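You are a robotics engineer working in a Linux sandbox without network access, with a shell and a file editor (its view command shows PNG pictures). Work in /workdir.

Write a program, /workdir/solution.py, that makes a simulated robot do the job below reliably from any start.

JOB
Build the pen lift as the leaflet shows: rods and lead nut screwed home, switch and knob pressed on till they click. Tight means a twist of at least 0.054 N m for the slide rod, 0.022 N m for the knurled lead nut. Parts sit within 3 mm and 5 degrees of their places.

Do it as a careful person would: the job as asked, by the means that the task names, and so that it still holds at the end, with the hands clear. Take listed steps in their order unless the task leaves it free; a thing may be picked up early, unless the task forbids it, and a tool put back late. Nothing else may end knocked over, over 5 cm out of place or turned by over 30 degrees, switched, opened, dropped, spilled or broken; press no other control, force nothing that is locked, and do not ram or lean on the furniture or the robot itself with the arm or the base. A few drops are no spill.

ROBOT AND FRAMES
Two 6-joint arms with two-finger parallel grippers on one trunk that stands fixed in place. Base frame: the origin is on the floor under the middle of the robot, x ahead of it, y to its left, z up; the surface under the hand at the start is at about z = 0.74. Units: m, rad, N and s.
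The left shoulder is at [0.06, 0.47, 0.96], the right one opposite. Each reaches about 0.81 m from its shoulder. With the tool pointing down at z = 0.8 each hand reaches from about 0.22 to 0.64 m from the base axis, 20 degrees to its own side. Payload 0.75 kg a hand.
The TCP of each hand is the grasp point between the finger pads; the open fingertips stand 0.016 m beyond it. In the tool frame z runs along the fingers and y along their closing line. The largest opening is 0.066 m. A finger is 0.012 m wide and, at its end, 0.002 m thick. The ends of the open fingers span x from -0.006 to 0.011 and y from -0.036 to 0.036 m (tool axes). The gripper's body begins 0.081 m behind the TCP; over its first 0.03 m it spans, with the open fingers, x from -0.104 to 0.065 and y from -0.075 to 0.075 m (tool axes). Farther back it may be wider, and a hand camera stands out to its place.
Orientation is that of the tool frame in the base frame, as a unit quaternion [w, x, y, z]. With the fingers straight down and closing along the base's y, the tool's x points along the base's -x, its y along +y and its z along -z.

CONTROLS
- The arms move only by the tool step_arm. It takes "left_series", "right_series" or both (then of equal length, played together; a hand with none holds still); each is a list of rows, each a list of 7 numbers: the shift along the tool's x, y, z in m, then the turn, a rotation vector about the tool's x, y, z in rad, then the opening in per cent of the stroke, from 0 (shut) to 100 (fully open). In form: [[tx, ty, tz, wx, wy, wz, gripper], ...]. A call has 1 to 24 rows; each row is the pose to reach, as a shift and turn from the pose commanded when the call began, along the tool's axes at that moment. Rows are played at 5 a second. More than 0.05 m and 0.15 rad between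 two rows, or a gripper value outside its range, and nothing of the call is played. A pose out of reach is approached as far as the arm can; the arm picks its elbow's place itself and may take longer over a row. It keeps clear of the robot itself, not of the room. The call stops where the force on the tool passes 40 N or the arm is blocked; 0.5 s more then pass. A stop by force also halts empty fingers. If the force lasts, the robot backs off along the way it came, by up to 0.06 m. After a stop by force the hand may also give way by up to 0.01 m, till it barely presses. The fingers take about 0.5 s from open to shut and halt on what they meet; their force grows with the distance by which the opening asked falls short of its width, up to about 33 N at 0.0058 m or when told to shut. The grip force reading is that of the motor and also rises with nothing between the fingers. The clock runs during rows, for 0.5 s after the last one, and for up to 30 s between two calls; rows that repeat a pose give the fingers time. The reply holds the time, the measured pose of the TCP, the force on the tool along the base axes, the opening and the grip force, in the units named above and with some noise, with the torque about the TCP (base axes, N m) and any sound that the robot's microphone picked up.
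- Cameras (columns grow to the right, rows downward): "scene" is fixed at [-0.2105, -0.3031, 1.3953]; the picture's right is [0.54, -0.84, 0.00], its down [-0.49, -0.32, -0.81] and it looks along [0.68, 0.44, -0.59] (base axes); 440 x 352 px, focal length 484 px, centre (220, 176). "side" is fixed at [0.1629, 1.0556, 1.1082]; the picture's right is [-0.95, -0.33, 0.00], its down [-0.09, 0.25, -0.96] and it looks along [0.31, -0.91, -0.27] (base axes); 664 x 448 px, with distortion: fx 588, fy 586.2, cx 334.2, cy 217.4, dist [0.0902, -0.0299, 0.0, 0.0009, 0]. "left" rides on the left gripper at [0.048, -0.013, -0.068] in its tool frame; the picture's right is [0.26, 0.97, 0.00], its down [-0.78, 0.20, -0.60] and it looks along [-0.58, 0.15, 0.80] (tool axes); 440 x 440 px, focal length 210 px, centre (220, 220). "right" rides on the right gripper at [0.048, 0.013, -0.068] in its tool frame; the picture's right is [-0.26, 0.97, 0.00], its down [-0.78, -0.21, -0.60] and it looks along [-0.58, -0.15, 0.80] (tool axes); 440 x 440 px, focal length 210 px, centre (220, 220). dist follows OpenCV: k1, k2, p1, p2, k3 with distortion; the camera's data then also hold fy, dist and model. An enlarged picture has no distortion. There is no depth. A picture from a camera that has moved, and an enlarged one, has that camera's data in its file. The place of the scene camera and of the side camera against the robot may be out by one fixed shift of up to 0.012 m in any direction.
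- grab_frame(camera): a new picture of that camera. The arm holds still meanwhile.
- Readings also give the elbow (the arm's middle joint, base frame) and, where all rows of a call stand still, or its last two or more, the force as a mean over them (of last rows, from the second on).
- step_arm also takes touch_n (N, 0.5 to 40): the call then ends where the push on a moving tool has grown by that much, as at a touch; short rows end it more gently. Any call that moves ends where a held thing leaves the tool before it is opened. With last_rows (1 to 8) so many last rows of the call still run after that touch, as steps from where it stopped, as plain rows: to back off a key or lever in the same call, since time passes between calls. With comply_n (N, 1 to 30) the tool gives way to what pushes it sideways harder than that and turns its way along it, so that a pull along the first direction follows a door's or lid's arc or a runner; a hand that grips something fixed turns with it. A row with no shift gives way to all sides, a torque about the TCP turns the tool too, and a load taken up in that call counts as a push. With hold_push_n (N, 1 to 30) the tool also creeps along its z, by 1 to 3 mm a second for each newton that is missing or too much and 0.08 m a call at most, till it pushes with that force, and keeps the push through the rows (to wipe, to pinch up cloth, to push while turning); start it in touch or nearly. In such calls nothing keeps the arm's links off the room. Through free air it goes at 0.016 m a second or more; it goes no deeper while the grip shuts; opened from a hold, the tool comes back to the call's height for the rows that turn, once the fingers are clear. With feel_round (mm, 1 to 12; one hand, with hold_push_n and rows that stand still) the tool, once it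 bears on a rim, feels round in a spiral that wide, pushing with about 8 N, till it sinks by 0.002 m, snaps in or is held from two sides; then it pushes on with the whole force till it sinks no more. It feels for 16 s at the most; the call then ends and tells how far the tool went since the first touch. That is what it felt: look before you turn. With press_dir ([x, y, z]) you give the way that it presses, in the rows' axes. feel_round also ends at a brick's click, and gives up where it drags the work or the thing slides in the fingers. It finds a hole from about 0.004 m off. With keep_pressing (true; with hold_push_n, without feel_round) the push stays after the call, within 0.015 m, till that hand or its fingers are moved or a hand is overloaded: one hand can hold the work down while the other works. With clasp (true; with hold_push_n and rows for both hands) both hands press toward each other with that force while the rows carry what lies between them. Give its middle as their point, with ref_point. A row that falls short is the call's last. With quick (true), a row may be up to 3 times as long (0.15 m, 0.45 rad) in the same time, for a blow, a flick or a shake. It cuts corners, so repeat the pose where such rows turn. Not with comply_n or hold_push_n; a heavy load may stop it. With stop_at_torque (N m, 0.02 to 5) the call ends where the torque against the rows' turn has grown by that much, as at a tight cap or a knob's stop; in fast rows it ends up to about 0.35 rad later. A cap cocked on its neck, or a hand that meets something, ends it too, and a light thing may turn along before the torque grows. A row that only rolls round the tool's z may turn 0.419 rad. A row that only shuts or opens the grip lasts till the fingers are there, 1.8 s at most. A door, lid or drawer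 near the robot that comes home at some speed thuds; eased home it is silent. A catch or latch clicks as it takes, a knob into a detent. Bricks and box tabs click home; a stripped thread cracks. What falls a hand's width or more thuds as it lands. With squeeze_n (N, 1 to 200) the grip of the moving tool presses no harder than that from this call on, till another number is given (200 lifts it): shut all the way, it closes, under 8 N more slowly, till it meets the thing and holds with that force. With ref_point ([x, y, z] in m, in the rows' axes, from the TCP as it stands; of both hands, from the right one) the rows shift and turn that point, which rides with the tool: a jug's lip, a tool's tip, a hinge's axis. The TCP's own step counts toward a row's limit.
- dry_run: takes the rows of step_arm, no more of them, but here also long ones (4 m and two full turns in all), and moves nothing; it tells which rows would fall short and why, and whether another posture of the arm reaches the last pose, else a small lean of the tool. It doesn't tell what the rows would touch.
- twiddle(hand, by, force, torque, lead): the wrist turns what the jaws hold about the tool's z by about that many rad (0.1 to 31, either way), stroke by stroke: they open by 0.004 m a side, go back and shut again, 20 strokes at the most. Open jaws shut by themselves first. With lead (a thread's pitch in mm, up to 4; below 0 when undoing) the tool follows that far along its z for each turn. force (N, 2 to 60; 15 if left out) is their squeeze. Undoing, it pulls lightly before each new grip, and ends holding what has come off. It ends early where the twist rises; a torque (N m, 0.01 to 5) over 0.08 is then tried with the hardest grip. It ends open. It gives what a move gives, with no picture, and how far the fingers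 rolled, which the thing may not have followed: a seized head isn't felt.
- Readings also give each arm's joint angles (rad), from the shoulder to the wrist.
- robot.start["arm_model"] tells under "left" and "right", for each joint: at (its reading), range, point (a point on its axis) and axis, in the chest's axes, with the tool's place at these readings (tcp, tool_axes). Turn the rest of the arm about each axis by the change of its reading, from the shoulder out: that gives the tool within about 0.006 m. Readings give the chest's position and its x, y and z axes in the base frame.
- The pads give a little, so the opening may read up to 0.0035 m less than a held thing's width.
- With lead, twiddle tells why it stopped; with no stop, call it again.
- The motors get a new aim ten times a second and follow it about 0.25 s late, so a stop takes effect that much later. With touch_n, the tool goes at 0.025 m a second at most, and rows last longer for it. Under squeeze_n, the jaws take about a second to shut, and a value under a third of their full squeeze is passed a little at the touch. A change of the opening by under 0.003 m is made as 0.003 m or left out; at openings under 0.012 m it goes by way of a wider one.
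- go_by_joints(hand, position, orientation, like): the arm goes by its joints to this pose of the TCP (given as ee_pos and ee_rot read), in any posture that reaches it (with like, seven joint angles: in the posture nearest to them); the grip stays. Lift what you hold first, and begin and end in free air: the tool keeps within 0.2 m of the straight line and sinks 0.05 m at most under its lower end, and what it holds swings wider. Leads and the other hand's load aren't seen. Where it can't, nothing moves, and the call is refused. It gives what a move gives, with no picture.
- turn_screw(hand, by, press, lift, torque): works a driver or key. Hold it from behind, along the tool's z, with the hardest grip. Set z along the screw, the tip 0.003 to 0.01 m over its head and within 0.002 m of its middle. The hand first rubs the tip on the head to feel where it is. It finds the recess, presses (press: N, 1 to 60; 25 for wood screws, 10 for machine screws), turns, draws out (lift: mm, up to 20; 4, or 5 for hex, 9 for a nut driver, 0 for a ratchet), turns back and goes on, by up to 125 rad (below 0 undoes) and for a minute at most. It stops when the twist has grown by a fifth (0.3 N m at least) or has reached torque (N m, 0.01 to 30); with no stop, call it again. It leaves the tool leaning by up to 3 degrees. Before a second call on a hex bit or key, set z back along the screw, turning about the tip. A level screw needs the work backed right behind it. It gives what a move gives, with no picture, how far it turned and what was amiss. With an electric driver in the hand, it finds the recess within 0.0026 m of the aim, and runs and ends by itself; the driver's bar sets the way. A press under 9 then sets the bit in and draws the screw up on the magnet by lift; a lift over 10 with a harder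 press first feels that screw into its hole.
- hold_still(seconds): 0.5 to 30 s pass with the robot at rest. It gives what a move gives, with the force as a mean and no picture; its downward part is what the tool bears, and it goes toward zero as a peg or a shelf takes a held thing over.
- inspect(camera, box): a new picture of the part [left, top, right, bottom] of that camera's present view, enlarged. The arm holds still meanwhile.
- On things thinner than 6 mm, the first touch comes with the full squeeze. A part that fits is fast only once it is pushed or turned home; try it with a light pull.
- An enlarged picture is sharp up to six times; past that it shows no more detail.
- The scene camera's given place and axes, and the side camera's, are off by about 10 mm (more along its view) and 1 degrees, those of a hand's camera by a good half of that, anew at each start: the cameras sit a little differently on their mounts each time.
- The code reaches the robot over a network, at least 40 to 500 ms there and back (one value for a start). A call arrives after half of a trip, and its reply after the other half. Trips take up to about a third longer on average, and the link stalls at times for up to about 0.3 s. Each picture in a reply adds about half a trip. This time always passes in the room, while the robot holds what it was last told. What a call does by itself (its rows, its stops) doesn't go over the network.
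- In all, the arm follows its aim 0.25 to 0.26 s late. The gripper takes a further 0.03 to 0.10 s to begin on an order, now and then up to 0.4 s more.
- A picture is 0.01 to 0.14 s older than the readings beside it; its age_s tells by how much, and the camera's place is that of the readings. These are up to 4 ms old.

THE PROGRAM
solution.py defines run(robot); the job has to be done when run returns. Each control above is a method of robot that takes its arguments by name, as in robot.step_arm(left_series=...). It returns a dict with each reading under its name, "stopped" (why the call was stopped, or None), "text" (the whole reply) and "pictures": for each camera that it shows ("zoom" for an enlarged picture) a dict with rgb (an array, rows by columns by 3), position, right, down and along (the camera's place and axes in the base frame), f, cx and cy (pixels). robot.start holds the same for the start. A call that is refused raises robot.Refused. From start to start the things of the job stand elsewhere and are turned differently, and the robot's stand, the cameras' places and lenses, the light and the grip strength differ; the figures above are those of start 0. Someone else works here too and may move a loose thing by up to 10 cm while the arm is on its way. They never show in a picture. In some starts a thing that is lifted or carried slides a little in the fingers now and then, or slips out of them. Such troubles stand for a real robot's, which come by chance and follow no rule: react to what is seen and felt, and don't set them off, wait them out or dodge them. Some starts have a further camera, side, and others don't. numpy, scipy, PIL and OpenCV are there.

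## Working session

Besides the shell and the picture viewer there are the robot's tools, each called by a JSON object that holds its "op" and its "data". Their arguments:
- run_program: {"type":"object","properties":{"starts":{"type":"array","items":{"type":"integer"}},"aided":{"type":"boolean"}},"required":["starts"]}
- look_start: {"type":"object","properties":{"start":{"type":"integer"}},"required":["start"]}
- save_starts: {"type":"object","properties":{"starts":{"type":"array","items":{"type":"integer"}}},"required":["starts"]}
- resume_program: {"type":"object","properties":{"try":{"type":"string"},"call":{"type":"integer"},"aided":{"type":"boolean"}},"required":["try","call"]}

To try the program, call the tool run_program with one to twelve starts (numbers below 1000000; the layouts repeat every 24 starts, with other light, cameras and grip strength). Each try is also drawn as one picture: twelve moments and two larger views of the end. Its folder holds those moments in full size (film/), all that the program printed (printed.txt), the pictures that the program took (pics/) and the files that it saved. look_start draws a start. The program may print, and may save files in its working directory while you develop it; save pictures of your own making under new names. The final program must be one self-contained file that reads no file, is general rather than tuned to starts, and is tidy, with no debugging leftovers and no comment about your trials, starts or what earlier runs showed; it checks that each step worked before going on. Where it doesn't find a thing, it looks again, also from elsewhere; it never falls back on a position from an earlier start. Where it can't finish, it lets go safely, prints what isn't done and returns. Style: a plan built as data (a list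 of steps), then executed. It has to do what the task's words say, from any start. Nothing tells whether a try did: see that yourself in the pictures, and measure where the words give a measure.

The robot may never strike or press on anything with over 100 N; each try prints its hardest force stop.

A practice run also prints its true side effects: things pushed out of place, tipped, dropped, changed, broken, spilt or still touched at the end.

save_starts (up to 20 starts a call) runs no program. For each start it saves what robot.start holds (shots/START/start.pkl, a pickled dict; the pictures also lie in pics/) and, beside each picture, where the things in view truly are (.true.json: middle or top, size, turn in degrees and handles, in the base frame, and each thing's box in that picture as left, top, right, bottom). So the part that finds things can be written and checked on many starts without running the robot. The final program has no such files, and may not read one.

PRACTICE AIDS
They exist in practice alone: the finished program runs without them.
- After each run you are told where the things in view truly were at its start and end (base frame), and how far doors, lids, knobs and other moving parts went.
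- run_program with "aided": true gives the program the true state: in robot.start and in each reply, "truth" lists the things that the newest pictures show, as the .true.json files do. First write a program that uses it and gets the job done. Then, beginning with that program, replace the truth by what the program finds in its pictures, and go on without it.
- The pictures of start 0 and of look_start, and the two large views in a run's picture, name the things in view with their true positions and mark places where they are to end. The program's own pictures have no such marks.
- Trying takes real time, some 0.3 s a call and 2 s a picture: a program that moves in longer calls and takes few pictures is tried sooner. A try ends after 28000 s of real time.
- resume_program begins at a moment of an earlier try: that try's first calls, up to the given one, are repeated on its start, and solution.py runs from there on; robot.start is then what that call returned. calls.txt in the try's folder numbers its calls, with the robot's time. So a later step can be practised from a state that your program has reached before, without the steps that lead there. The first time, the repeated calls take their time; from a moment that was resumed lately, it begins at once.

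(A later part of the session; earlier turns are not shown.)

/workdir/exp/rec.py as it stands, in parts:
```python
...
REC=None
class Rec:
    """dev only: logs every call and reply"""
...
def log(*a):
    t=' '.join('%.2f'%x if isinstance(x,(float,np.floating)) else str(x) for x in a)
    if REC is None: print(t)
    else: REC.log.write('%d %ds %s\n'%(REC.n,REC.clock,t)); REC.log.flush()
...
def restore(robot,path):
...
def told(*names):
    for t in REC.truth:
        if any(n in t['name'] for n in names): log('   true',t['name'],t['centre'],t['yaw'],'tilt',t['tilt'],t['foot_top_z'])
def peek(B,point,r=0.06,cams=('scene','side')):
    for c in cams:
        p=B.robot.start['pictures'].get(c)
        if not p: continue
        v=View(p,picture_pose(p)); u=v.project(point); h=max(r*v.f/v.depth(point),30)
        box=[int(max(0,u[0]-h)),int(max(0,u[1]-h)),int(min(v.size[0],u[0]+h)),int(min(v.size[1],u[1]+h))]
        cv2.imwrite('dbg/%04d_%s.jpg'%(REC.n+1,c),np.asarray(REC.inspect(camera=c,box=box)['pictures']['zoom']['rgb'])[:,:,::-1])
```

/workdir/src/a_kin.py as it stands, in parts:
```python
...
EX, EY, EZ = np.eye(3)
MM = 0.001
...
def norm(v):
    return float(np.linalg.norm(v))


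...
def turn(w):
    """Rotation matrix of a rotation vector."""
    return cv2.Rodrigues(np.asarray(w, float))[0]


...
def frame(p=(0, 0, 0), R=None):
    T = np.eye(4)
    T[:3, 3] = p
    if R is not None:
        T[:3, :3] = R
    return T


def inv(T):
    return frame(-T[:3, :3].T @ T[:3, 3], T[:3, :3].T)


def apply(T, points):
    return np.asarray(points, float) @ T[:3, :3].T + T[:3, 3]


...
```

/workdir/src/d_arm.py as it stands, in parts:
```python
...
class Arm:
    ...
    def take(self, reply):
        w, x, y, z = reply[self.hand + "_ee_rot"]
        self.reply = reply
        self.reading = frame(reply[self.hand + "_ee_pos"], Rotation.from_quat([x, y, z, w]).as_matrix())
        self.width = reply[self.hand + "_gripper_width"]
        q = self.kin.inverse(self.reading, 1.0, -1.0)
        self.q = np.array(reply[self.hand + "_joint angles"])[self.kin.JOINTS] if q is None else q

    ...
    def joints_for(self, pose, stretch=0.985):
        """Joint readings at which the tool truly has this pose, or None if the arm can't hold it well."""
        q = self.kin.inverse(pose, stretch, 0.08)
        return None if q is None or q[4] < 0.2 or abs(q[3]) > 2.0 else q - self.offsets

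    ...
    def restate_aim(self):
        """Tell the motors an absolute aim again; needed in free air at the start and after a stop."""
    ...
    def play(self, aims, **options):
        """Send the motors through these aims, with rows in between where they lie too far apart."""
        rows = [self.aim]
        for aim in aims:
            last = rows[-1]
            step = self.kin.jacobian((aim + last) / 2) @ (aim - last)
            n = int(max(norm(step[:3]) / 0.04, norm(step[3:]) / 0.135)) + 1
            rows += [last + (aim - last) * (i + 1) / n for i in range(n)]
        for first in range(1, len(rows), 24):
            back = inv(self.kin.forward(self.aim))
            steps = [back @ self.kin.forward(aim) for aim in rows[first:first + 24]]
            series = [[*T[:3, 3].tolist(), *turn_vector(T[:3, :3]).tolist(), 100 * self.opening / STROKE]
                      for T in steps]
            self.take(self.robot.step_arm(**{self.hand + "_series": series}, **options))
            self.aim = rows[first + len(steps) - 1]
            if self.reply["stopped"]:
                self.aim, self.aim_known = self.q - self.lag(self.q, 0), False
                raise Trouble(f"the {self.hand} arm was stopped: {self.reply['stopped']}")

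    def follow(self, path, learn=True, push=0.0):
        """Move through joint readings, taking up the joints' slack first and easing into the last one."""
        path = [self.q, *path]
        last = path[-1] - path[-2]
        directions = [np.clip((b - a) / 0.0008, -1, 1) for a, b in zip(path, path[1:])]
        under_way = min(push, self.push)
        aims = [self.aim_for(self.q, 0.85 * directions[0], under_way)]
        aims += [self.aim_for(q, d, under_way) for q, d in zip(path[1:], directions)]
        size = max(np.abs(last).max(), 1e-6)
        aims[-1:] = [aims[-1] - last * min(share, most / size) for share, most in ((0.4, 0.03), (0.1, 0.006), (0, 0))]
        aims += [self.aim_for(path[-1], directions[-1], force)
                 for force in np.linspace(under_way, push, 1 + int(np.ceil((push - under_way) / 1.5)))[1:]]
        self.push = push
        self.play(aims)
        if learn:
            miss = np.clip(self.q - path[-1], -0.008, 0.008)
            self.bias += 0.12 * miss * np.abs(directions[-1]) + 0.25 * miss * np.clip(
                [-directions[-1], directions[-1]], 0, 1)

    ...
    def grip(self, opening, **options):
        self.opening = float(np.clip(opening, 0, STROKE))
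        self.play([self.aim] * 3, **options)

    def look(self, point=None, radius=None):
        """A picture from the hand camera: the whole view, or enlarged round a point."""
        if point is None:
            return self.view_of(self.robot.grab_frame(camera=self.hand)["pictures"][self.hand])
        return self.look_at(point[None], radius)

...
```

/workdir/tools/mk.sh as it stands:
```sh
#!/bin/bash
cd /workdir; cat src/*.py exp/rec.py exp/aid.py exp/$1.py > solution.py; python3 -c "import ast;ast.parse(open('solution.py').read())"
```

{"op": "resume_program", "data": {"try": "018_start0", "call": 50, "aided": true}}

```text
start 0: the program ran to its end; ended at 233 s after 8 calls; force stops 0; side effects: pl rod0 is still touched; picture: runs/019_start0/film.png
truly, at the start (base frame, m): pen lift base middle [0.507, 0.233, 0.755], turned -102.0 degrees; lead screw motor middle [0.67, 0.546, 0.817], turned -27.0 degrees; pen carriage middle [0.373, 0.44, 0.759], turned -90.0 degrees; stop sleeve middle [0.504, 0.496, 0.766], turned -147.0 degrees; linear bearing middle [0.298, -0.144, 0.754], turned -13.0 degrees; rubber bumper middle [0.47, 0.058, 0.754], turned -90.0 degrees; stop sleeve middle [0.443, 0.473, 0.766], turned -90.0 degrees; linear bearing middle [0.409, -0.076, 0.763], turned 63.0 degrees; rubber bumper middle [0.47, 0.0, 0.754], turned -90.0 degrees; top bridge middle [0.406, 0.055, 0.763], turned -153.0 degrees; red-sealed bearing middle [0.47, -0.056, 0.758], turned -90.0 degrees; plotter pen middle [0.447, 0.386, 0.803], turned -90.0 degrees; copper pen weight middle [0.609, 0.165, 0.747], turned -172.0 degrees; slide rod middle [0.511, 0.453, 0.81], turned -90.0 degrees; slide rod middle [0.511, 0.388, 0.81], turned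 -90.0 degrees; knurled lead nut middle [0.272, -0.073, 0.748], turned 53.0 degrees
truly, at the end (base frame, m): pen lift base middle [0.505, 0.232, 0.755], turned -103.0 degrees; lead screw motor middle [0.514, 0.23, 0.831], turned -103.0 degrees; pen carriage middle [0.373, 0.44, 0.759], turned -90.0 degrees; stop sleeve middle [0.504, 0.496, 0.766], turned -147.0 degrees; linear bearing middle [0.298, -0.144, 0.754], turned -13.0 degrees; rubber bumper middle [0.47, 0.058, 0.754], turned -90.0 degrees; stop sleeve middle [0.443, 0.473, 0.766], turned -90.0 degrees; linear bearing middle [0.409, -0.076, 0.763], turned 63.0 degrees; rubber bumper middle [0.47, 0.0, 0.754], turned -90.0 degrees; top bridge middle [0.406, 0.055, 0.763], turned -153.0 degrees; red-sealed bearing middle [0.47, -0.056, 0.758], turned -90.0 degrees; plotter pen middle [0.447, 0.386, 0.803], turned -90.0 degrees; copper pen weight middle [0.609, 0.165, 0.747], turned -172.0 degrees; slide rod middle [0.503, 0.179, 0.829], turned 115.0 degrees; slide rod middle [0.511, 0.388, 0.81], turned -90.0 degrees; knurled lead nut middle [0.272, -0.073, 0.748], turned 53.0 degrees
```

```bash
cd /workdir; cat runs/019*/log.txt
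```

```text
1 131s    ** twiddle {'stopped': 'the arm has no room for the strokes', 'fingers rolled': 3.211, 'strokes': 5}
1 131s clock: 131.3
left_ee_pos: [0.5023, 0.1825, 0.8742]
left_ee_rot: [0.012, 0.971, -0.237, -0.006]
left_ft_force: [8.3, -3.8, 1.7]
left_torque: [0.02, 0.41, 0.0]
left_gripper_width: 0.0089
left_finger_force: 19.3
left_joint angles: [0.567, 0.698, 0.0, 1.134, 0.026, 1.311, -3.061]
left_elbow: [0.2611, 0.342, 1.1522]
right_ee_pos: [0.2954, -0.5656, 1.033]
right_ee_rot: [0.001, -0.014, 1.0, -0.014]
right_ft_force: [1.3, -0.7, 0.0]
right_torque: [0.0, -0.02, 0.04]
right_gripper_width: 0.0659
right_finger_force: 0.1
right_joint angles: [-0.365, -0.351, 0.0, 2.019, -0.026, 1.461, -0.391]
right_elbow: [0.0162, -0.453, 1.2619]
chest position: [-0.0001, 0.0, 0.9598]
chest axes: [[1.0, 0.0, 0.0], [0.0, 1.0, 0.0], [0.0, 0.0, 1.0]]
fingers rolled: 3.211
strokes: 5
stopped: the arm has no room for the strokes
1 131s [3.2 1.8 4.3] [ 0.6  0.7  1.1  0.   1.3 -3.1]
2 131s    true pen lift base [0.507, 0.233, 0.755] -102.00 tilt 0 [0.74, 0.77]
2 131s    true slide rod [0.507, 0.18, 0.829] 74.00 tilt 0 [0.768, 0.891]
2 131s    true slide rod [0.511, 0.388, 0.81] -90.00 tilt 0 [0.749, 0.872]
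3 164s    ** twiddle {'stopped': 'the arm has no room for the strokes', 'fingers rolled': 0.035, 'strokes': 3}
3 164s clock: 164.0
left_ee_pos: [0.5008, 0.1831, 0.8726]
left_ee_rot: [0.005, 0.971, -0.239, -0.007]
left_ft_force: [7.8, -2.8, 2.6]
left_torque: [-0.01, 0.44, 0.03]
left_gripper_width: 0.0092
left_finger_force: 18.2
left_joint angles: [0.571, 0.698, 0.0, 1.141, 0.016, 1.312, -3.06]
left_elbow: [0.2611, 0.341, 1.1518]
right_ee_pos: [0.2954, -0.5656, 1.0331]
right_ee_rot: [0.001, -0.014, 1.0, -0.014]
right_ft_force: [-0.8, -1.0, -0.4]
right_torque: [-0.01, -0.03, -0.03]
right_gripper_width: 0.0659
right_finger_force: 0.0
right_joint angles: [-0.365, -0.351, 0.0, 2.019, -0.026, 1.461, -0.391]
right_elbow: [0.0162, -0.453, 1.2619]
chest position: [-0.0001, 0.0, 0.9598]
chest axes: [[1.0, 0.0, 0.0], [0.0, 1.0, 0.0], [0.0, 0.0, 1.0]]
fingers rolled: 0.035
strokes: 3
stopped: the arm has no room for the strokes
3 164s [2.  3.9 2.8] [ 0.6  0.7  1.1  0.   1.3 -3.1]
4 164s    true pen lift base [0.507, 0.233, 0.755] -102.00 tilt 0 [0.74, 0.77]
4 164s    true slide rod [0.507, 0.18, 0.829] 74.00 tilt 0 [0.768, 0.891]
4 164s    true slide rod [0.511, 0.388, 0.81] -90.00 tilt 0 [0.749, 0.872]
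5 189s    ** twiddle {'stopped': 'the arm has no room for the strokes', 'fingers rolled': 0.052, 'strokes': 3}
5 189s clock: 189.3
left_ee_pos: [0.4989, 0.1841, 0.8715]
left_ee_rot: [0.001, 0.97, -0.243, -0.01]
left_ft_force: [-0.5, 3.3, -1.1]
left_torque: [-0.19, 0.23, 0.04]
left_gripper_width: 0.0092
left_finger_force: 18.2
left_joint angles: [0.574, 0.698, 0.0, 1.145, 0.009, 1.316, -3.06]
left_elbow: [0.26, 0.3411, 1.152]
right_ee_pos: [0.2954, -0.5656, 1.0332]
right_ee_rot: [0.001, -0.014, 1.0, -0.014]
right_ft_force: [-0.2, 0.0, -0.4]
right_torque: [0.0, 0.0, 0.03]
right_gripper_width: 0.0659
right_finger_force: 0.0
right_joint angles: [-0.365, -0.351, 0.0, 2.019, -0.026, 1.461, -0.391]
right_elbow: [0.0162, -0.453, 1.2619]
chest position: [-0.0001, 0.0001, 0.9598]
chest axes: [[1.0, 0.0, 0.0], [0.0, 1.0, -0.0001], [0.0, 0.0001, 1.0]]
fingers rolled: 0.052
strokes: 3
stopped: the arm has no room for the strokes
5 189s [-0.3  5.8  1.8] [ 0.6  0.7  1.1  0.   1.3 -3.1]
6 189s    true pen lift base [0.507, 0.233, 0.755] -102.00 tilt 0 [0.74, 0.77]
6 189s    true slide rod [0.507, 0.18, 0.829] 73.00 tilt 0 [0.768, 0.891]
6 189s    true slide rod [0.511, 0.388, 0.81] -90.00 tilt 0 [0.749, 0.872]
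7 232s    ** twiddle {'stopped': 'the arm has no room for the strokes', 'fingers rolled': 0.401, 'strokes': 3}
7 232s clock: 232.2
left_ee_pos: [0.5003, 0.1798, 0.8764]
left_ee_rot: [0.006, 0.99, 0.139, -0.011]
left_ft_force: [-6.0, 3.4, -0.6]
left_mean force: [-6.25, 3.66, -0.11]
left_torque: [0.01, -0.1, 0.0]
left_gripper_width: 0.0089
left_finger_force: 19.6
left_joint angles: [0.574, 0.7, 0.0, 1.124, 0.024, 1.326, -2.295]
left_elbow: [0.2612, 0.3401, 1.151]
right_ee_pos: [0.2954, -0.5656, 1.0332]
right_ee_rot: [0.001, -0.014, 1.0, -0.014]
right_ft_force: [1.1, 0.3, 0.1]
right_mean force: [0.1, 0.08, -0.04]
right_torque: [0.0, -0.03, -0.03]
right_gripper_width: 0.0659
right_finger_force: 0.1
right_joint angles: [-0.365, -0.351, 0.0, 2.019, -0.026, 1.461, -0.391]
right_elbow: [0.0162, -0.453, 1.2619]
chest position: [-0.0001, 0.0, 0.9598]
chest axes: [[1.0, 0.0, 0.0], [0.0, 1.0, 0.0], [0.0, 0.0, 1.0]]
fingers rolled: 0.401
strokes: 3
stopped: the arm has no room for the strokes
7 232s [0.9 2.6 6.6] [ 0.6  0.7  1.1  0.   1.3 -2.3]
8 232s    true pen lift base [0.505, 0.232, 0.755] -103.00 tilt 0 [0.74, 0.77]
8 232s    true slide rod [0.503, 0.179, 0.829] 115.00 tilt 0 [0.768, 0.891]
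8 232s    true slide rod [0.511, 0.388, 0.81] -90.00 tilt 0 [0.749, 0.872]
```

```bash
cd /workdir && python3 - <<'E'
p='src/d_arm.py'; s=open(p).read()
s=s.replace("n = int(max(norm(step[:3]) / 0.04, norm(step[3:]) / 0.135)) + 1","n = int(max(norm(step[:3]) / 0.04, norm(step[3:]) / (0.4 if options.get(\"quick\") else 0.135))) + 1")
s=s.replace("def follow(self, path, learn=True, push=0.0):","def follow(self, path, learn=True, push=0.0, **options):").replace("        self.play(aims)\n","        self.play(aims, **options)\n")
open(p,'w').write(s)
E
cat > exp/e12.py <<'E'
def run(robot):
    robot=Rec(robot); B=restore(robot,'/workdir/runs/018_start0/state_rod_in.pkl'); a=B.left
    hold=a.load.hold; place=B.home@hold; tip=hold[:3,3]
    q5=a.joints_for(B.home)[5]
    def at(j5,h): return a.joints_for(place@frame(EZ*h,turn(EZ*(j5-q5)))@inv(hold),0.997)
    def off(): return apply(a.pose,tip)-place[:3,3]
    def st(t): log(t,off()/MM,'j5 %.2f'%a.q[5],a.reply['left_torque'],a.reply['left_finger_force'],a.width/MM)
    def see():
        a.look(place[:3,3],0.03); told('base')
        for t in REC.truth:
            if 'rod' in t['name'] and t['centre'][1]<.3: log('   rod',t['centre'],t['yaw'],t['tilt'],t['foot_top_z'])
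    try:
        h=off()[2]; sq=15; stops=0; tq=0.06
        for i in range(13):
            a.grip(0,squeeze_n=sq); st('shut')
            try: a.follow([at(j,h) for j in np.linspace(a.q[5],-2.85,2+int((a.q[5]+2.85)/.35))[1:]],False,2.0 if i<1 else 0,quick=True,stop_at_torque=tq)
            except Trouble as e: stops+=1
            st('turned'); see()
            if stops>=2 or i>8: sq=200; tq*=2; log('harder',tq)
            a.grip(20*MM); a.push=0
            if not a.aim_known: st('opened'); a.restate_aim(); st('restated')
            a.follow([at(j,h) for j in np.linspace(a.q[5],2.85,2+int((2.85-a.q[5])/.35))[1:]],False,quick=True); st('back')
        see(); peek(B,place[:3,3],.03)
    except Exception: log(traceback.format_exc())
E
tools/mk.sh e12
```

```text
(no output)
```

{"op": "resume_program", "data": {"try": "018_start0", "call": 50, "aided": true}}

```text
start 0: the program ran to its end; ended at 292 s after 68 calls; force stops 0; side effects: none; picture: runs/020_start0/film.png
truly, at the start (base frame, m): pen lift base middle [0.507, 0.233, 0.755], turned -102.0 degrees; lead screw motor middle [0.67, 0.546, 0.817], turned -27.0 degrees; pen carriage middle [0.373, 0.44, 0.759], turned -90.0 degrees; stop sleeve middle [0.504, 0.496, 0.766], turned -147.0 degrees; linear bearing middle [0.298, -0.144, 0.754], turned -13.0 degrees; rubber bumper middle [0.47, 0.058, 0.754], turned -90.0 degrees; stop sleeve middle [0.443, 0.473, 0.766], turned -90.0 degrees; linear bearing middle [0.409, -0.076, 0.763], turned 63.0 degrees; rubber bumper middle [0.47, 0.0, 0.754], turned -90.0 degrees; top bridge middle [0.406, 0.055, 0.763], turned -153.0 degrees; red-sealed bearing middle [0.47, -0.056, 0.758], turned -90.0 degrees; plotter pen middle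 [0.447, 0.386, 0.803], turned -90.0 degrees; copper pen weight middle [0.609, 0.165, 0.747], turned -172.0 degrees; slide rod middle [0.511, 0.453, 0.81], turned -90.0 degrees; slide rod middle [0.511, 0.388, 0.81], turned -90.0 degrees; knurled lead nut middle [0.272, -0.073, 0.748], turned 53.0 degrees
truly, at the end (base frame, m): pen lift base middle [0.507, 0.233, 0.755], turned -102.0 degrees; lead screw motor middle [0.517, 0.231, 0.831], turned -102.0 degrees; pen carriage middle [0.373, 0.44, 0.759], turned -90.0 degrees; stop sleeve middle [0.504, 0.496, 0.766], turned -147.0 degrees; linear bearing middle [0.298, -0.144, 0.754], turned -13.0 degrees; rubber bumper middle [0.47, 0.058, 0.754], turned -90.0 degrees; stop sleeve middle [0.443, 0.473, 0.766], turned -90.0 degrees; linear bearing middle [0.409, -0.076, 0.763], turned 63.0 degrees; rubber bumper middle [0.47, 0.0, 0.754], turned -90.0 degrees; top bridge middle [0.406, 0.055, 0.763], turned -153.0 degrees; red-sealed bearing middle [0.47, -0.056, 0.758], turned -90.0 degrees; plotter pen middle [0.447, 0.386, 0.803], turned -90.0 degrees; copper pen weight middle [0.609, 0.165, 0.747], turned -172.0 degrees; slide rod middle [0.507, 0.18, 0.824], turned -102.0 degrees; slide rod middle [0.511, 0.388, 0.81], turned -90.0 degrees; knurled lead nut middle [0.272, -0.073, 0.748], turned 53.0 degrees
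```

```bash
cd /workdir; cat runs/020*/log.txt
```

```text
1 94s shut [ 0.5 -0.3  7.3] j5 0.37 [0.26, 0.2, -0.03] 17.50 8.90
2 98s turned [-0.3  0.6  6.6] j5 -2.85 [-0.27, -0.27, 0.08] 17.40 8.90
3 98s    true pen lift base [0.507, 0.233, 0.755] -102.00 tilt 0 [0.74, 0.77]
3 98s    rod [0.507, 0.18, 0.829] 75.00 0 [0.768, 0.891]
5 105s back [ 0.5 -0.6  9. ] j5 2.84 [0.04, 0.04, -0.04] 0.00 20.00
6 107s shut [ 0.5 -0.3  9.3] j5 2.84 [0.15, 0.13, 0.0] 18.70 8.90
7 113s turned [0.2 0.1 8.5] j5 -2.85 [-0.12, -0.31, 0.05] 17.90 8.90
8 113s    true pen lift base [0.507, 0.233, 0.755] -102.00 tilt 0 [0.74, 0.77]
8 113s    rod [0.507, 0.18, 0.828] 114.00 0 [0.767, 0.89]
10 120s back [ 1.2 -0.5  8.8] j5 2.84 [0.19, 0.16, -0.07] 0.10 20.00
11 122s shut [ 0.1 -0.1  8.9] j5 2.84 [-0.11, -0.27, 0.01] 20.50 8.90
12 129s turned [0.2 0.1 7.9] j5 -2.85 [-0.12, -0.36, 0.02] 19.50 8.90
13 129s    true pen lift base [0.507, 0.233, 0.755] -102.00 tilt 0 [0.74, 0.77]
13 129s    rod [0.507, 0.18, 0.827] 149.00 0 [0.766, 0.889]
15 136s back [ 0.5 -1.   9.2] j5 2.84 [0.15, 0.15, -0.08] 0.10 20.00
16 138s shut [ 0.5 -0.   9.4] j5 2.84 [-0.05, -0.29, 0.04] 19.90 8.90
17 144s turned [ 0.9 -0.1  8.4] j5 -2.85 [-0.11, -0.23, 0.06] 19.90 8.90
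18 144s    true pen lift base [0.507, 0.233, 0.755] -102.00 tilt 0 [0.74, 0.77]
18 144s    rod [0.507, 0.18, 0.826] -178.00 0 [0.765, 0.888]
20 152s back [-0.2 -0.1  8.7] j5 2.84 [0.2, 0.16, -0.06] 0.00 20.00
21 154s shut [0.1 0.6 8.9] j5 2.85 [0.33, 0.23, -0.02] 18.10 8.90
22 161s turned [-0.9  0.5  8. ] j5 -2.85 [-0.19, -0.29, 0.07] 18.90 8.90
23 161s    true pen lift base [0.507, 0.233, 0.755] -102.00 tilt 0 [0.74, 0.77]
23 161s    rod [0.507, 0.18, 0.825] -147.00 0 [0.764, 0.887]
25 168s back [ 0.3 -0.7  9.8] j5 2.84 [-0.07, -0.24, -0.03] 0.00 20.00
26 170s shut [ 0.3 -0.7 10.3] j5 2.84 [-0.06, -0.2, 0.03] 16.80 8.90
27 176s turned [ 0.5 -0.3  8.9] j5 -2.85 [-0.03, -0.12, 0.07] 16.70 8.90
28 176s    true pen lift base [0.507, 0.233, 0.755] -102.00 tilt 0 [0.74, 0.77]
28 176s    rod [0.507, 0.18, 0.825] -114.00 0 [0.763, 0.886]
30 183s back [ 1.7 -0.7  9.7] j5 2.84 [0.2, 0.26, -0.08] 0.00 20.00
31 185s shut [ 0.9 -0.6  9.7] j5 2.84 [-0.13, -0.34, 0.0] 14.70 9.20
32 190s turned [ 0.8 -0.2  9.1] j5 -2.85 [0.15, 0.19, 0.07] 14.50 8.90
33 190s    true pen lift base [0.507, 0.233, 0.755] -102.00 tilt 0 [0.74, 0.77]
33 190s    rod [0.507, 0.18, 0.824] -81.00 0 [0.762, 0.885]
35 197s back [0.7 0.2 9.1] j5 2.83 [0.24, 0.26, -0.08] 0.00 20.00
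36 199s shut [0.  0.7 9.5] j5 2.84 [-0.03, 0.11, -0.01] 19.00 8.90
37 206s turned [ 0.5 -0.4  8.6] j5 -2.85 [-0.01, 0.01, 0.06] 19.60 8.90
38 206s    true pen lift base [0.507, 0.233, 0.755] -102.00 tilt 0 [0.74, 0.77]
38 206s    rod [0.507, 0.18, 0.824] -102.00 0 [0.762, 0.885]
40 213s back [ 0.5 -0.3  9.5] j5 2.84 [-0.2, -0.14, 0.01] 0.00 20.00
41 215s shut [0.6 0.2 9.8] j5 2.84 [0.08, 0.28, -0.05] 14.00 8.90
42 222s turned [ 1.  -0.3  9.3] j5 -2.85 [-0.1, -0.26, 0.07] 14.10 9.20
43 222s    true pen lift base [0.507, 0.233, 0.755] -102.00 tilt 0 [0.74, 0.77]
43 222s    rod [0.507, 0.18, 0.824] -102.00 0 [0.762, 0.885]
45 229s back [ 0.1 -0.6  9.7] j5 2.84 [-0.1, -0.29, -0.05] 0.10 20.00
46 231s shut [ 0.4 -0.1 10.1] j5 2.84 [0.13, 0.05, -0.04] 12.90 8.90
47 238s turned [ 0.6 -0.5  9. ] j5 -2.85 [-0.07, -0.11, 0.05] 13.70 9.20
48 238s    true pen lift base [0.507, 0.233, 0.755] -102.00 tilt 0 [0.74, 0.77]
48 238s    rod [0.507, 0.18, 0.824] -102.00 0 [0.762, 0.885]
48 238s harder 0.12
50 245s back [ 0.7 -0.1  9.9] j5 2.84 [0.01, -0.15, -0.06] 0.10 20.00
51 247s shut [ 0.5 -0.2 10.1] j5 2.84 [-0.01, -0.2, -0.04] 33.30 8.60
52 253s turned [0.5 0.  9.6] j5 -2.85 [-0.15, -0.18, 0.07] 33.30 8.60
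53 253s    true pen lift base [0.507, 0.233, 0.755] -102.00 tilt 0 [0.74, 0.77]
53 253s    rod [0.507, 0.18, 0.824] -102.00 0 [0.762, 0.885]
53 253s harder 0.24
55 260s back [ 0.4 -0.6  9.8] j5 2.83 [0.09, 0.06, -0.02] 0.10 19.70
56 262s shut [ 0.8 -0.2  9.9] j5 2.84 [0.08, 0.31, -0.11] 33.20 8.60
57 268s turned [ 0.5 -0.3  9.4] j5 -2.85 [0.08, 0.16, 0.11] 32.70 8.60
58 268s    true pen lift base [0.507, 0.233, 0.755] -102.00 tilt 0 [0.74, 0.77]
58 268s    rod [0.507, 0.18, 0.824] -102.00 0 [0.762, 0.885]
58 268s harder 0.48
60 275s back [ 0.6 -0.6  9.6] j5 2.84 [0.09, 0.0, -0.05] 0.10 19.70
61 277s shut [ 0.6 -0.4  9.8] j5 2.84 [0.15, 0.08, -0.06] 33.20 8.60
62 282s turned [ 0.8 -0.2  8.8] j5 -2.85 [0.19, 0.32, 0.1] 33.50 8.60
63 282s    true pen lift base [0.507, 0.233, 0.755] -102.00 tilt 0 [0.74, 0.77]
63 282s    rod [0.507, 0.18, 0.824] -102.00 0 [0.762, 0.885]
63 282s harder 0.96
65 290s back [ 0.7 -0.5 10. ] j5 2.84 [0.02, -0.03, -0.03] 0.00 19.70
66 290s    true pen lift base [0.507, 0.233, 0.755] -102.00 tilt 0 [0.74, 0.77]
66 290s    rod [0.507, 0.18, 0.824] -102.00 0 [0.762, 0.885]
```

```bash
cd /workdir && tail -4 runs/020_start0/calls.txt; cat > exp/e12.py <<'E'
def run(robot):
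    robot=Rec(robot); B=restore(robot,'/workdir/runs/018_start0/state_rod_in.pkl'); a=B.left
    def st(t,r): log(t,'j5 %.3f'%r['left_joint angles'][6],r['left_torque'],r['left_finger_force'],r['left_gripper_width'])
    def roll(d,n,g=0,**kw):
        r=robot.step_arm(left_series=[[0,0,0,0,0,d*(i+1)/n,g] for i in range(n)],**kw); st('roll %s %s %s %s'%(d,n,g,kw),r)
    try:
        roll(.1,3,30); roll(.3,8,30,stop_at_torque=0.02); roll(-.4,3,30); roll(.3,8,30,stop_at_torque=0.02);roll(-.2,3,30)
        for sq in (200,20):
            for tq in (0.02,0.04,0.06,0.08,0.1,0.13,0.17):
                roll(0,3,0,squeeze_n=sq); roll(.4,10,0,stop_at_torque=tq); roll(0,3,30)
                r=robot.step_arm(left_series=[[0,0,0,0,0,(robot.last['left_joint angles'][6]-2.84)*k/2,30] for k in (1,2)])
        for f,tq in ((15,0.06),(33,0.07),(33,0.1)):
            st('twiddle',robot.twiddle(hand='left',by=1.0,force=f,torque=tq,lead=1.0))
        a.take(robot.last); a.look(); told('rod')
    except Exception: log(traceback.format_exc())
E
tools/mk.sh e12
```

```text
115 290.0 s step_arm
116 290.3 s inspect
117 290.8 s inspect
118 291.3 s inspect
```

{"op": "resume_program", "data": {"try": "020_start0", "call": 115, "aided": true}}

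```text
start 0: the program ran to its end; ended at 462 s after 65 calls; force stops 0; side effects: none; picture: runs/021_start0/film.png
truly, at the start (base frame, m): pen lift base middle [0.507, 0.233, 0.755], turned -102.0 degrees; lead screw motor middle [0.67, 0.546, 0.817], turned -27.0 degrees; pen carriage middle [0.373, 0.44, 0.759], turned -90.0 degrees; stop sleeve middle [0.504, 0.496, 0.766], turned -147.0 degrees; linear bearing middle [0.298, -0.144, 0.754], turned -13.0 degrees; rubber bumper middle [0.47, 0.058, 0.754], turned -90.0 degrees; stop sleeve middle [0.443, 0.473, 0.766], turned -90.0 degrees; linear bearing middle [0.409, -0.076, 0.763], turned 63.0 degrees; rubber bumper middle [0.47, 0.0, 0.754], turned -90.0 degrees; top bridge middle [0.406, 0.055, 0.763], turned -153.0 degrees; red-sealed bearing middle [0.47, -0.056, 0.758], turned -90.0 degrees; plotter pen middle [0.447, 0.386, 0.803], turned -90.0 degrees; copper pen weight middle [0.609, 0.165, 0.747], turned -172.0 degrees; slide rod middle [0.511, 0.453, 0.81], turned -90.0 degrees; slide rod middle [0.511, 0.388, 0.81], turned -90.0 degrees; knurled lead nut middle [0.272, -0.073, 0.748], turned 53.0 degrees
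truly, at the end (base frame, m): pen lift base middle [0.504, 0.231, 0.755], turned -103.0 degrees; lead screw motor middle [0.514, 0.229, 0.831], turned -104.0 degrees; pen carriage middle [0.373, 0.44, 0.759], turned -90.0 degrees; stop sleeve middle [0.504, 0.496, 0.766], turned -147.0 degrees; linear bearing middle [0.298, -0.144, 0.754], turned -13.0 degrees; rubber bumper middle [0.47, 0.058, 0.754], turned -90.0 degrees; stop sleeve middle [0.443, 0.473, 0.766], turned -90.0 degrees; linear bearing middle [0.409, -0.076, 0.763], turned 63.0 degrees; rubber bumper middle [0.47, 0.0, 0.754], turned -90.0 degrees; top bridge middle [0.406, 0.055, 0.763], turned -153.0 degrees; red-sealed bearing middle [0.47, -0.056, 0.758], turned -90.0 degrees; plotter pen middle [0.447, 0.386, 0.803], turned -90.0 degrees; copper pen weight middle [0.609, 0.165, 0.747], turned -172.0 degrees; slide rod middle [0.502, 0.178, 0.824], turned -101.0 degrees; slide rod middle [0.511, 0.388, 0.81], turned -90.0 degrees; knurled lead nut middle [0.272, -0.073, 0.748], turned 53.0 degrees
```

```bash
cd /workdir; cat runs/021*/log.txt | grep -v 'roll 0 3'
```

```text
1 291s roll 0.1 3 30 {} j5 2.745 [-0.09, -0.28, 0.03] 0.10 0.02
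2 295s roll 0.3 8 30 {'stop_at_torque': 0.02} j5 2.445 [-0.1, -0.31, 0.05] 0.00 0.02
3 296s roll -0.4 3 30 {} j5 2.838 [-0.08, 0.02, -0.04] 0.00 0.02
4 300s roll 0.3 8 30 {'stop_at_torque': 0.02} j5 2.548 [0.11, 0.32, 0.0] 0.10 0.02
5 301s roll -0.2 3 30 {} j5 2.737 [-0.1, -0.02, 0.02] 0.00 0.02
7 304s    ** step_arm {'stopped': 'stopped in row 3 (left hand): the torque grew by the amount asked; the commanded pose is now the measured one', 'stopped in row 3 (left hand)': 'the torque grew by the amount asked; the commanded pose is now the measured one'}
7 304s roll 0.4 10 0 {'stop_at_torque': 0.02} j5 2.709 [0.21, 0.13, -0.14] 33.20 0.01
11 312s    ** step_arm {'stopped': 'stopped in row 5 (left hand): the torque grew by the amount asked; the commanded pose is now the measured one', 'stopped in row 5 (left hand)': 'the torque grew by the amount asked; the commanded pose is now the measured one'}
11 312s roll 0.4 10 0 {'stop_at_torque': 0.04} j5 2.683 [0.17, 0.03, -0.08] 33.40 0.01
15 320s    ** step_arm {'stopped': 'stopped in row 6 (left hand): the torque grew by the amount asked; the commanded pose is now the measured one', 'stopped in row 6 (left hand)': 'the torque grew by the amount asked; the commanded pose is now the measured one'}
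15 320s roll 0.4 10 0 {'stop_at_torque': 0.06} j5 2.644 [0.19, 0.05, -0.09] 32.80 0.01
19 327s    ** step_arm {'stopped': 'stopped in row 6 (left hand): the torque grew by the amount asked; the commanded pose is now the measured one', 'stopped in row 6 (left hand)': 'the torque grew by the amount asked; the commanded pose is now the measured one'}
19 327s roll 0.4 10 0 {'stop_at_torque': 0.08} j5 2.644 [0.15, 0.11, -0.07] 32.90 0.01
23 335s    ** step_arm {'stopped': 'stopped in row 7 (left hand): the torque grew by the amount asked; the commanded pose is now the measured one', 'stopped in row 7 (left hand)': 'the torque grew by the amount asked; the commanded pose is now the measured one'}
23 335s roll 0.4 10 0 {'stop_at_torque': 0.1} j5 2.601 [0.21, 0.09, -0.08] 32.70 0.01
27 345s roll 0.4 10 0 {'stop_at_torque': 0.13} j5 2.452 [-0.08, -0.35, 0.14] 33.00 0.01
31 354s roll 0.4 10 0 {'stop_at_torque': 0.17} j5 2.447 [-0.04, -0.15, 0.15] 32.70 0.01
35 363s    ** step_arm {'stopped': 'stopped in row 7 (left hand): the torque grew by the amount asked; the commanded pose is now the measured one', 'stopped in row 7 (left hand)': 'the torque grew by the amount asked; the commanded pose is now the measured one'}
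35 363s roll 0.4 10 0 {'stop_at_torque': 0.02} j5 2.613 [0.18, 0.05, -0.1] 19.30 0.01
39 372s roll 0.4 10 0 {'stop_at_torque': 0.04} j5 2.454 [0.16, 0.24, 0.08] 19.60 0.01
43 383s roll 0.4 10 0 {'stop_at_torque': 0.06} j5 2.445 [0.04, -0.06, 0.08] 19.90 0.01
47 393s roll 0.4 10 0 {'stop_at_torque': 0.08} j5 2.447 [0.09, -0.08, 0.09] 23.50 0.01
51 402s roll 0.4 10 0 {'stop_at_torque': 0.1} j5 2.449 [-0.07, -0.2, 0.12] 19.60 0.01
55 412s roll 0.4 10 0 {'stop_at_torque': 0.13} j5 2.442 [0.29, 0.24, 0.03] 18.60 0.01
59 420s roll 0.4 10 0 {'stop_at_torque': 0.17} j5 2.450 [-0.03, -0.08, 0.09] 19.00 0.01
62 436s    ** twiddle {'stopped': 'the twist at the wrist rose to the torque asked for', 'fingers rolled': 0.297, 'strokes': 2}
62 436s twiddle j5 2.096 [0.17, 0.09, -0.07] 0.10 0.02
63 448s    ** twiddle {'stopped': 'the twist at the wrist rose to the torque asked for', 'fingers rolled': 0.192, 'strokes': 2}
63 448s twiddle j5 1.883 [0.15, 0.1, -0.04] 0.10 0.02
64 461s    ** twiddle {'stopped': 'the twist at the wrist rose to the torque asked for', 'fingers rolled': 0.279, 'strokes': 2}
64 461s twiddle j5 1.143 [0.15, 0.13, -0.05] 0.10 0.02
65 461s    true slide rod [0.502, 0.178, 0.824] -101.00 tilt 0 [0.762, 0.885]
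65 461s    true slide rod [0.511, 0.388, 0.81] -90.00 tilt 0 [0.749, 0.872]
```

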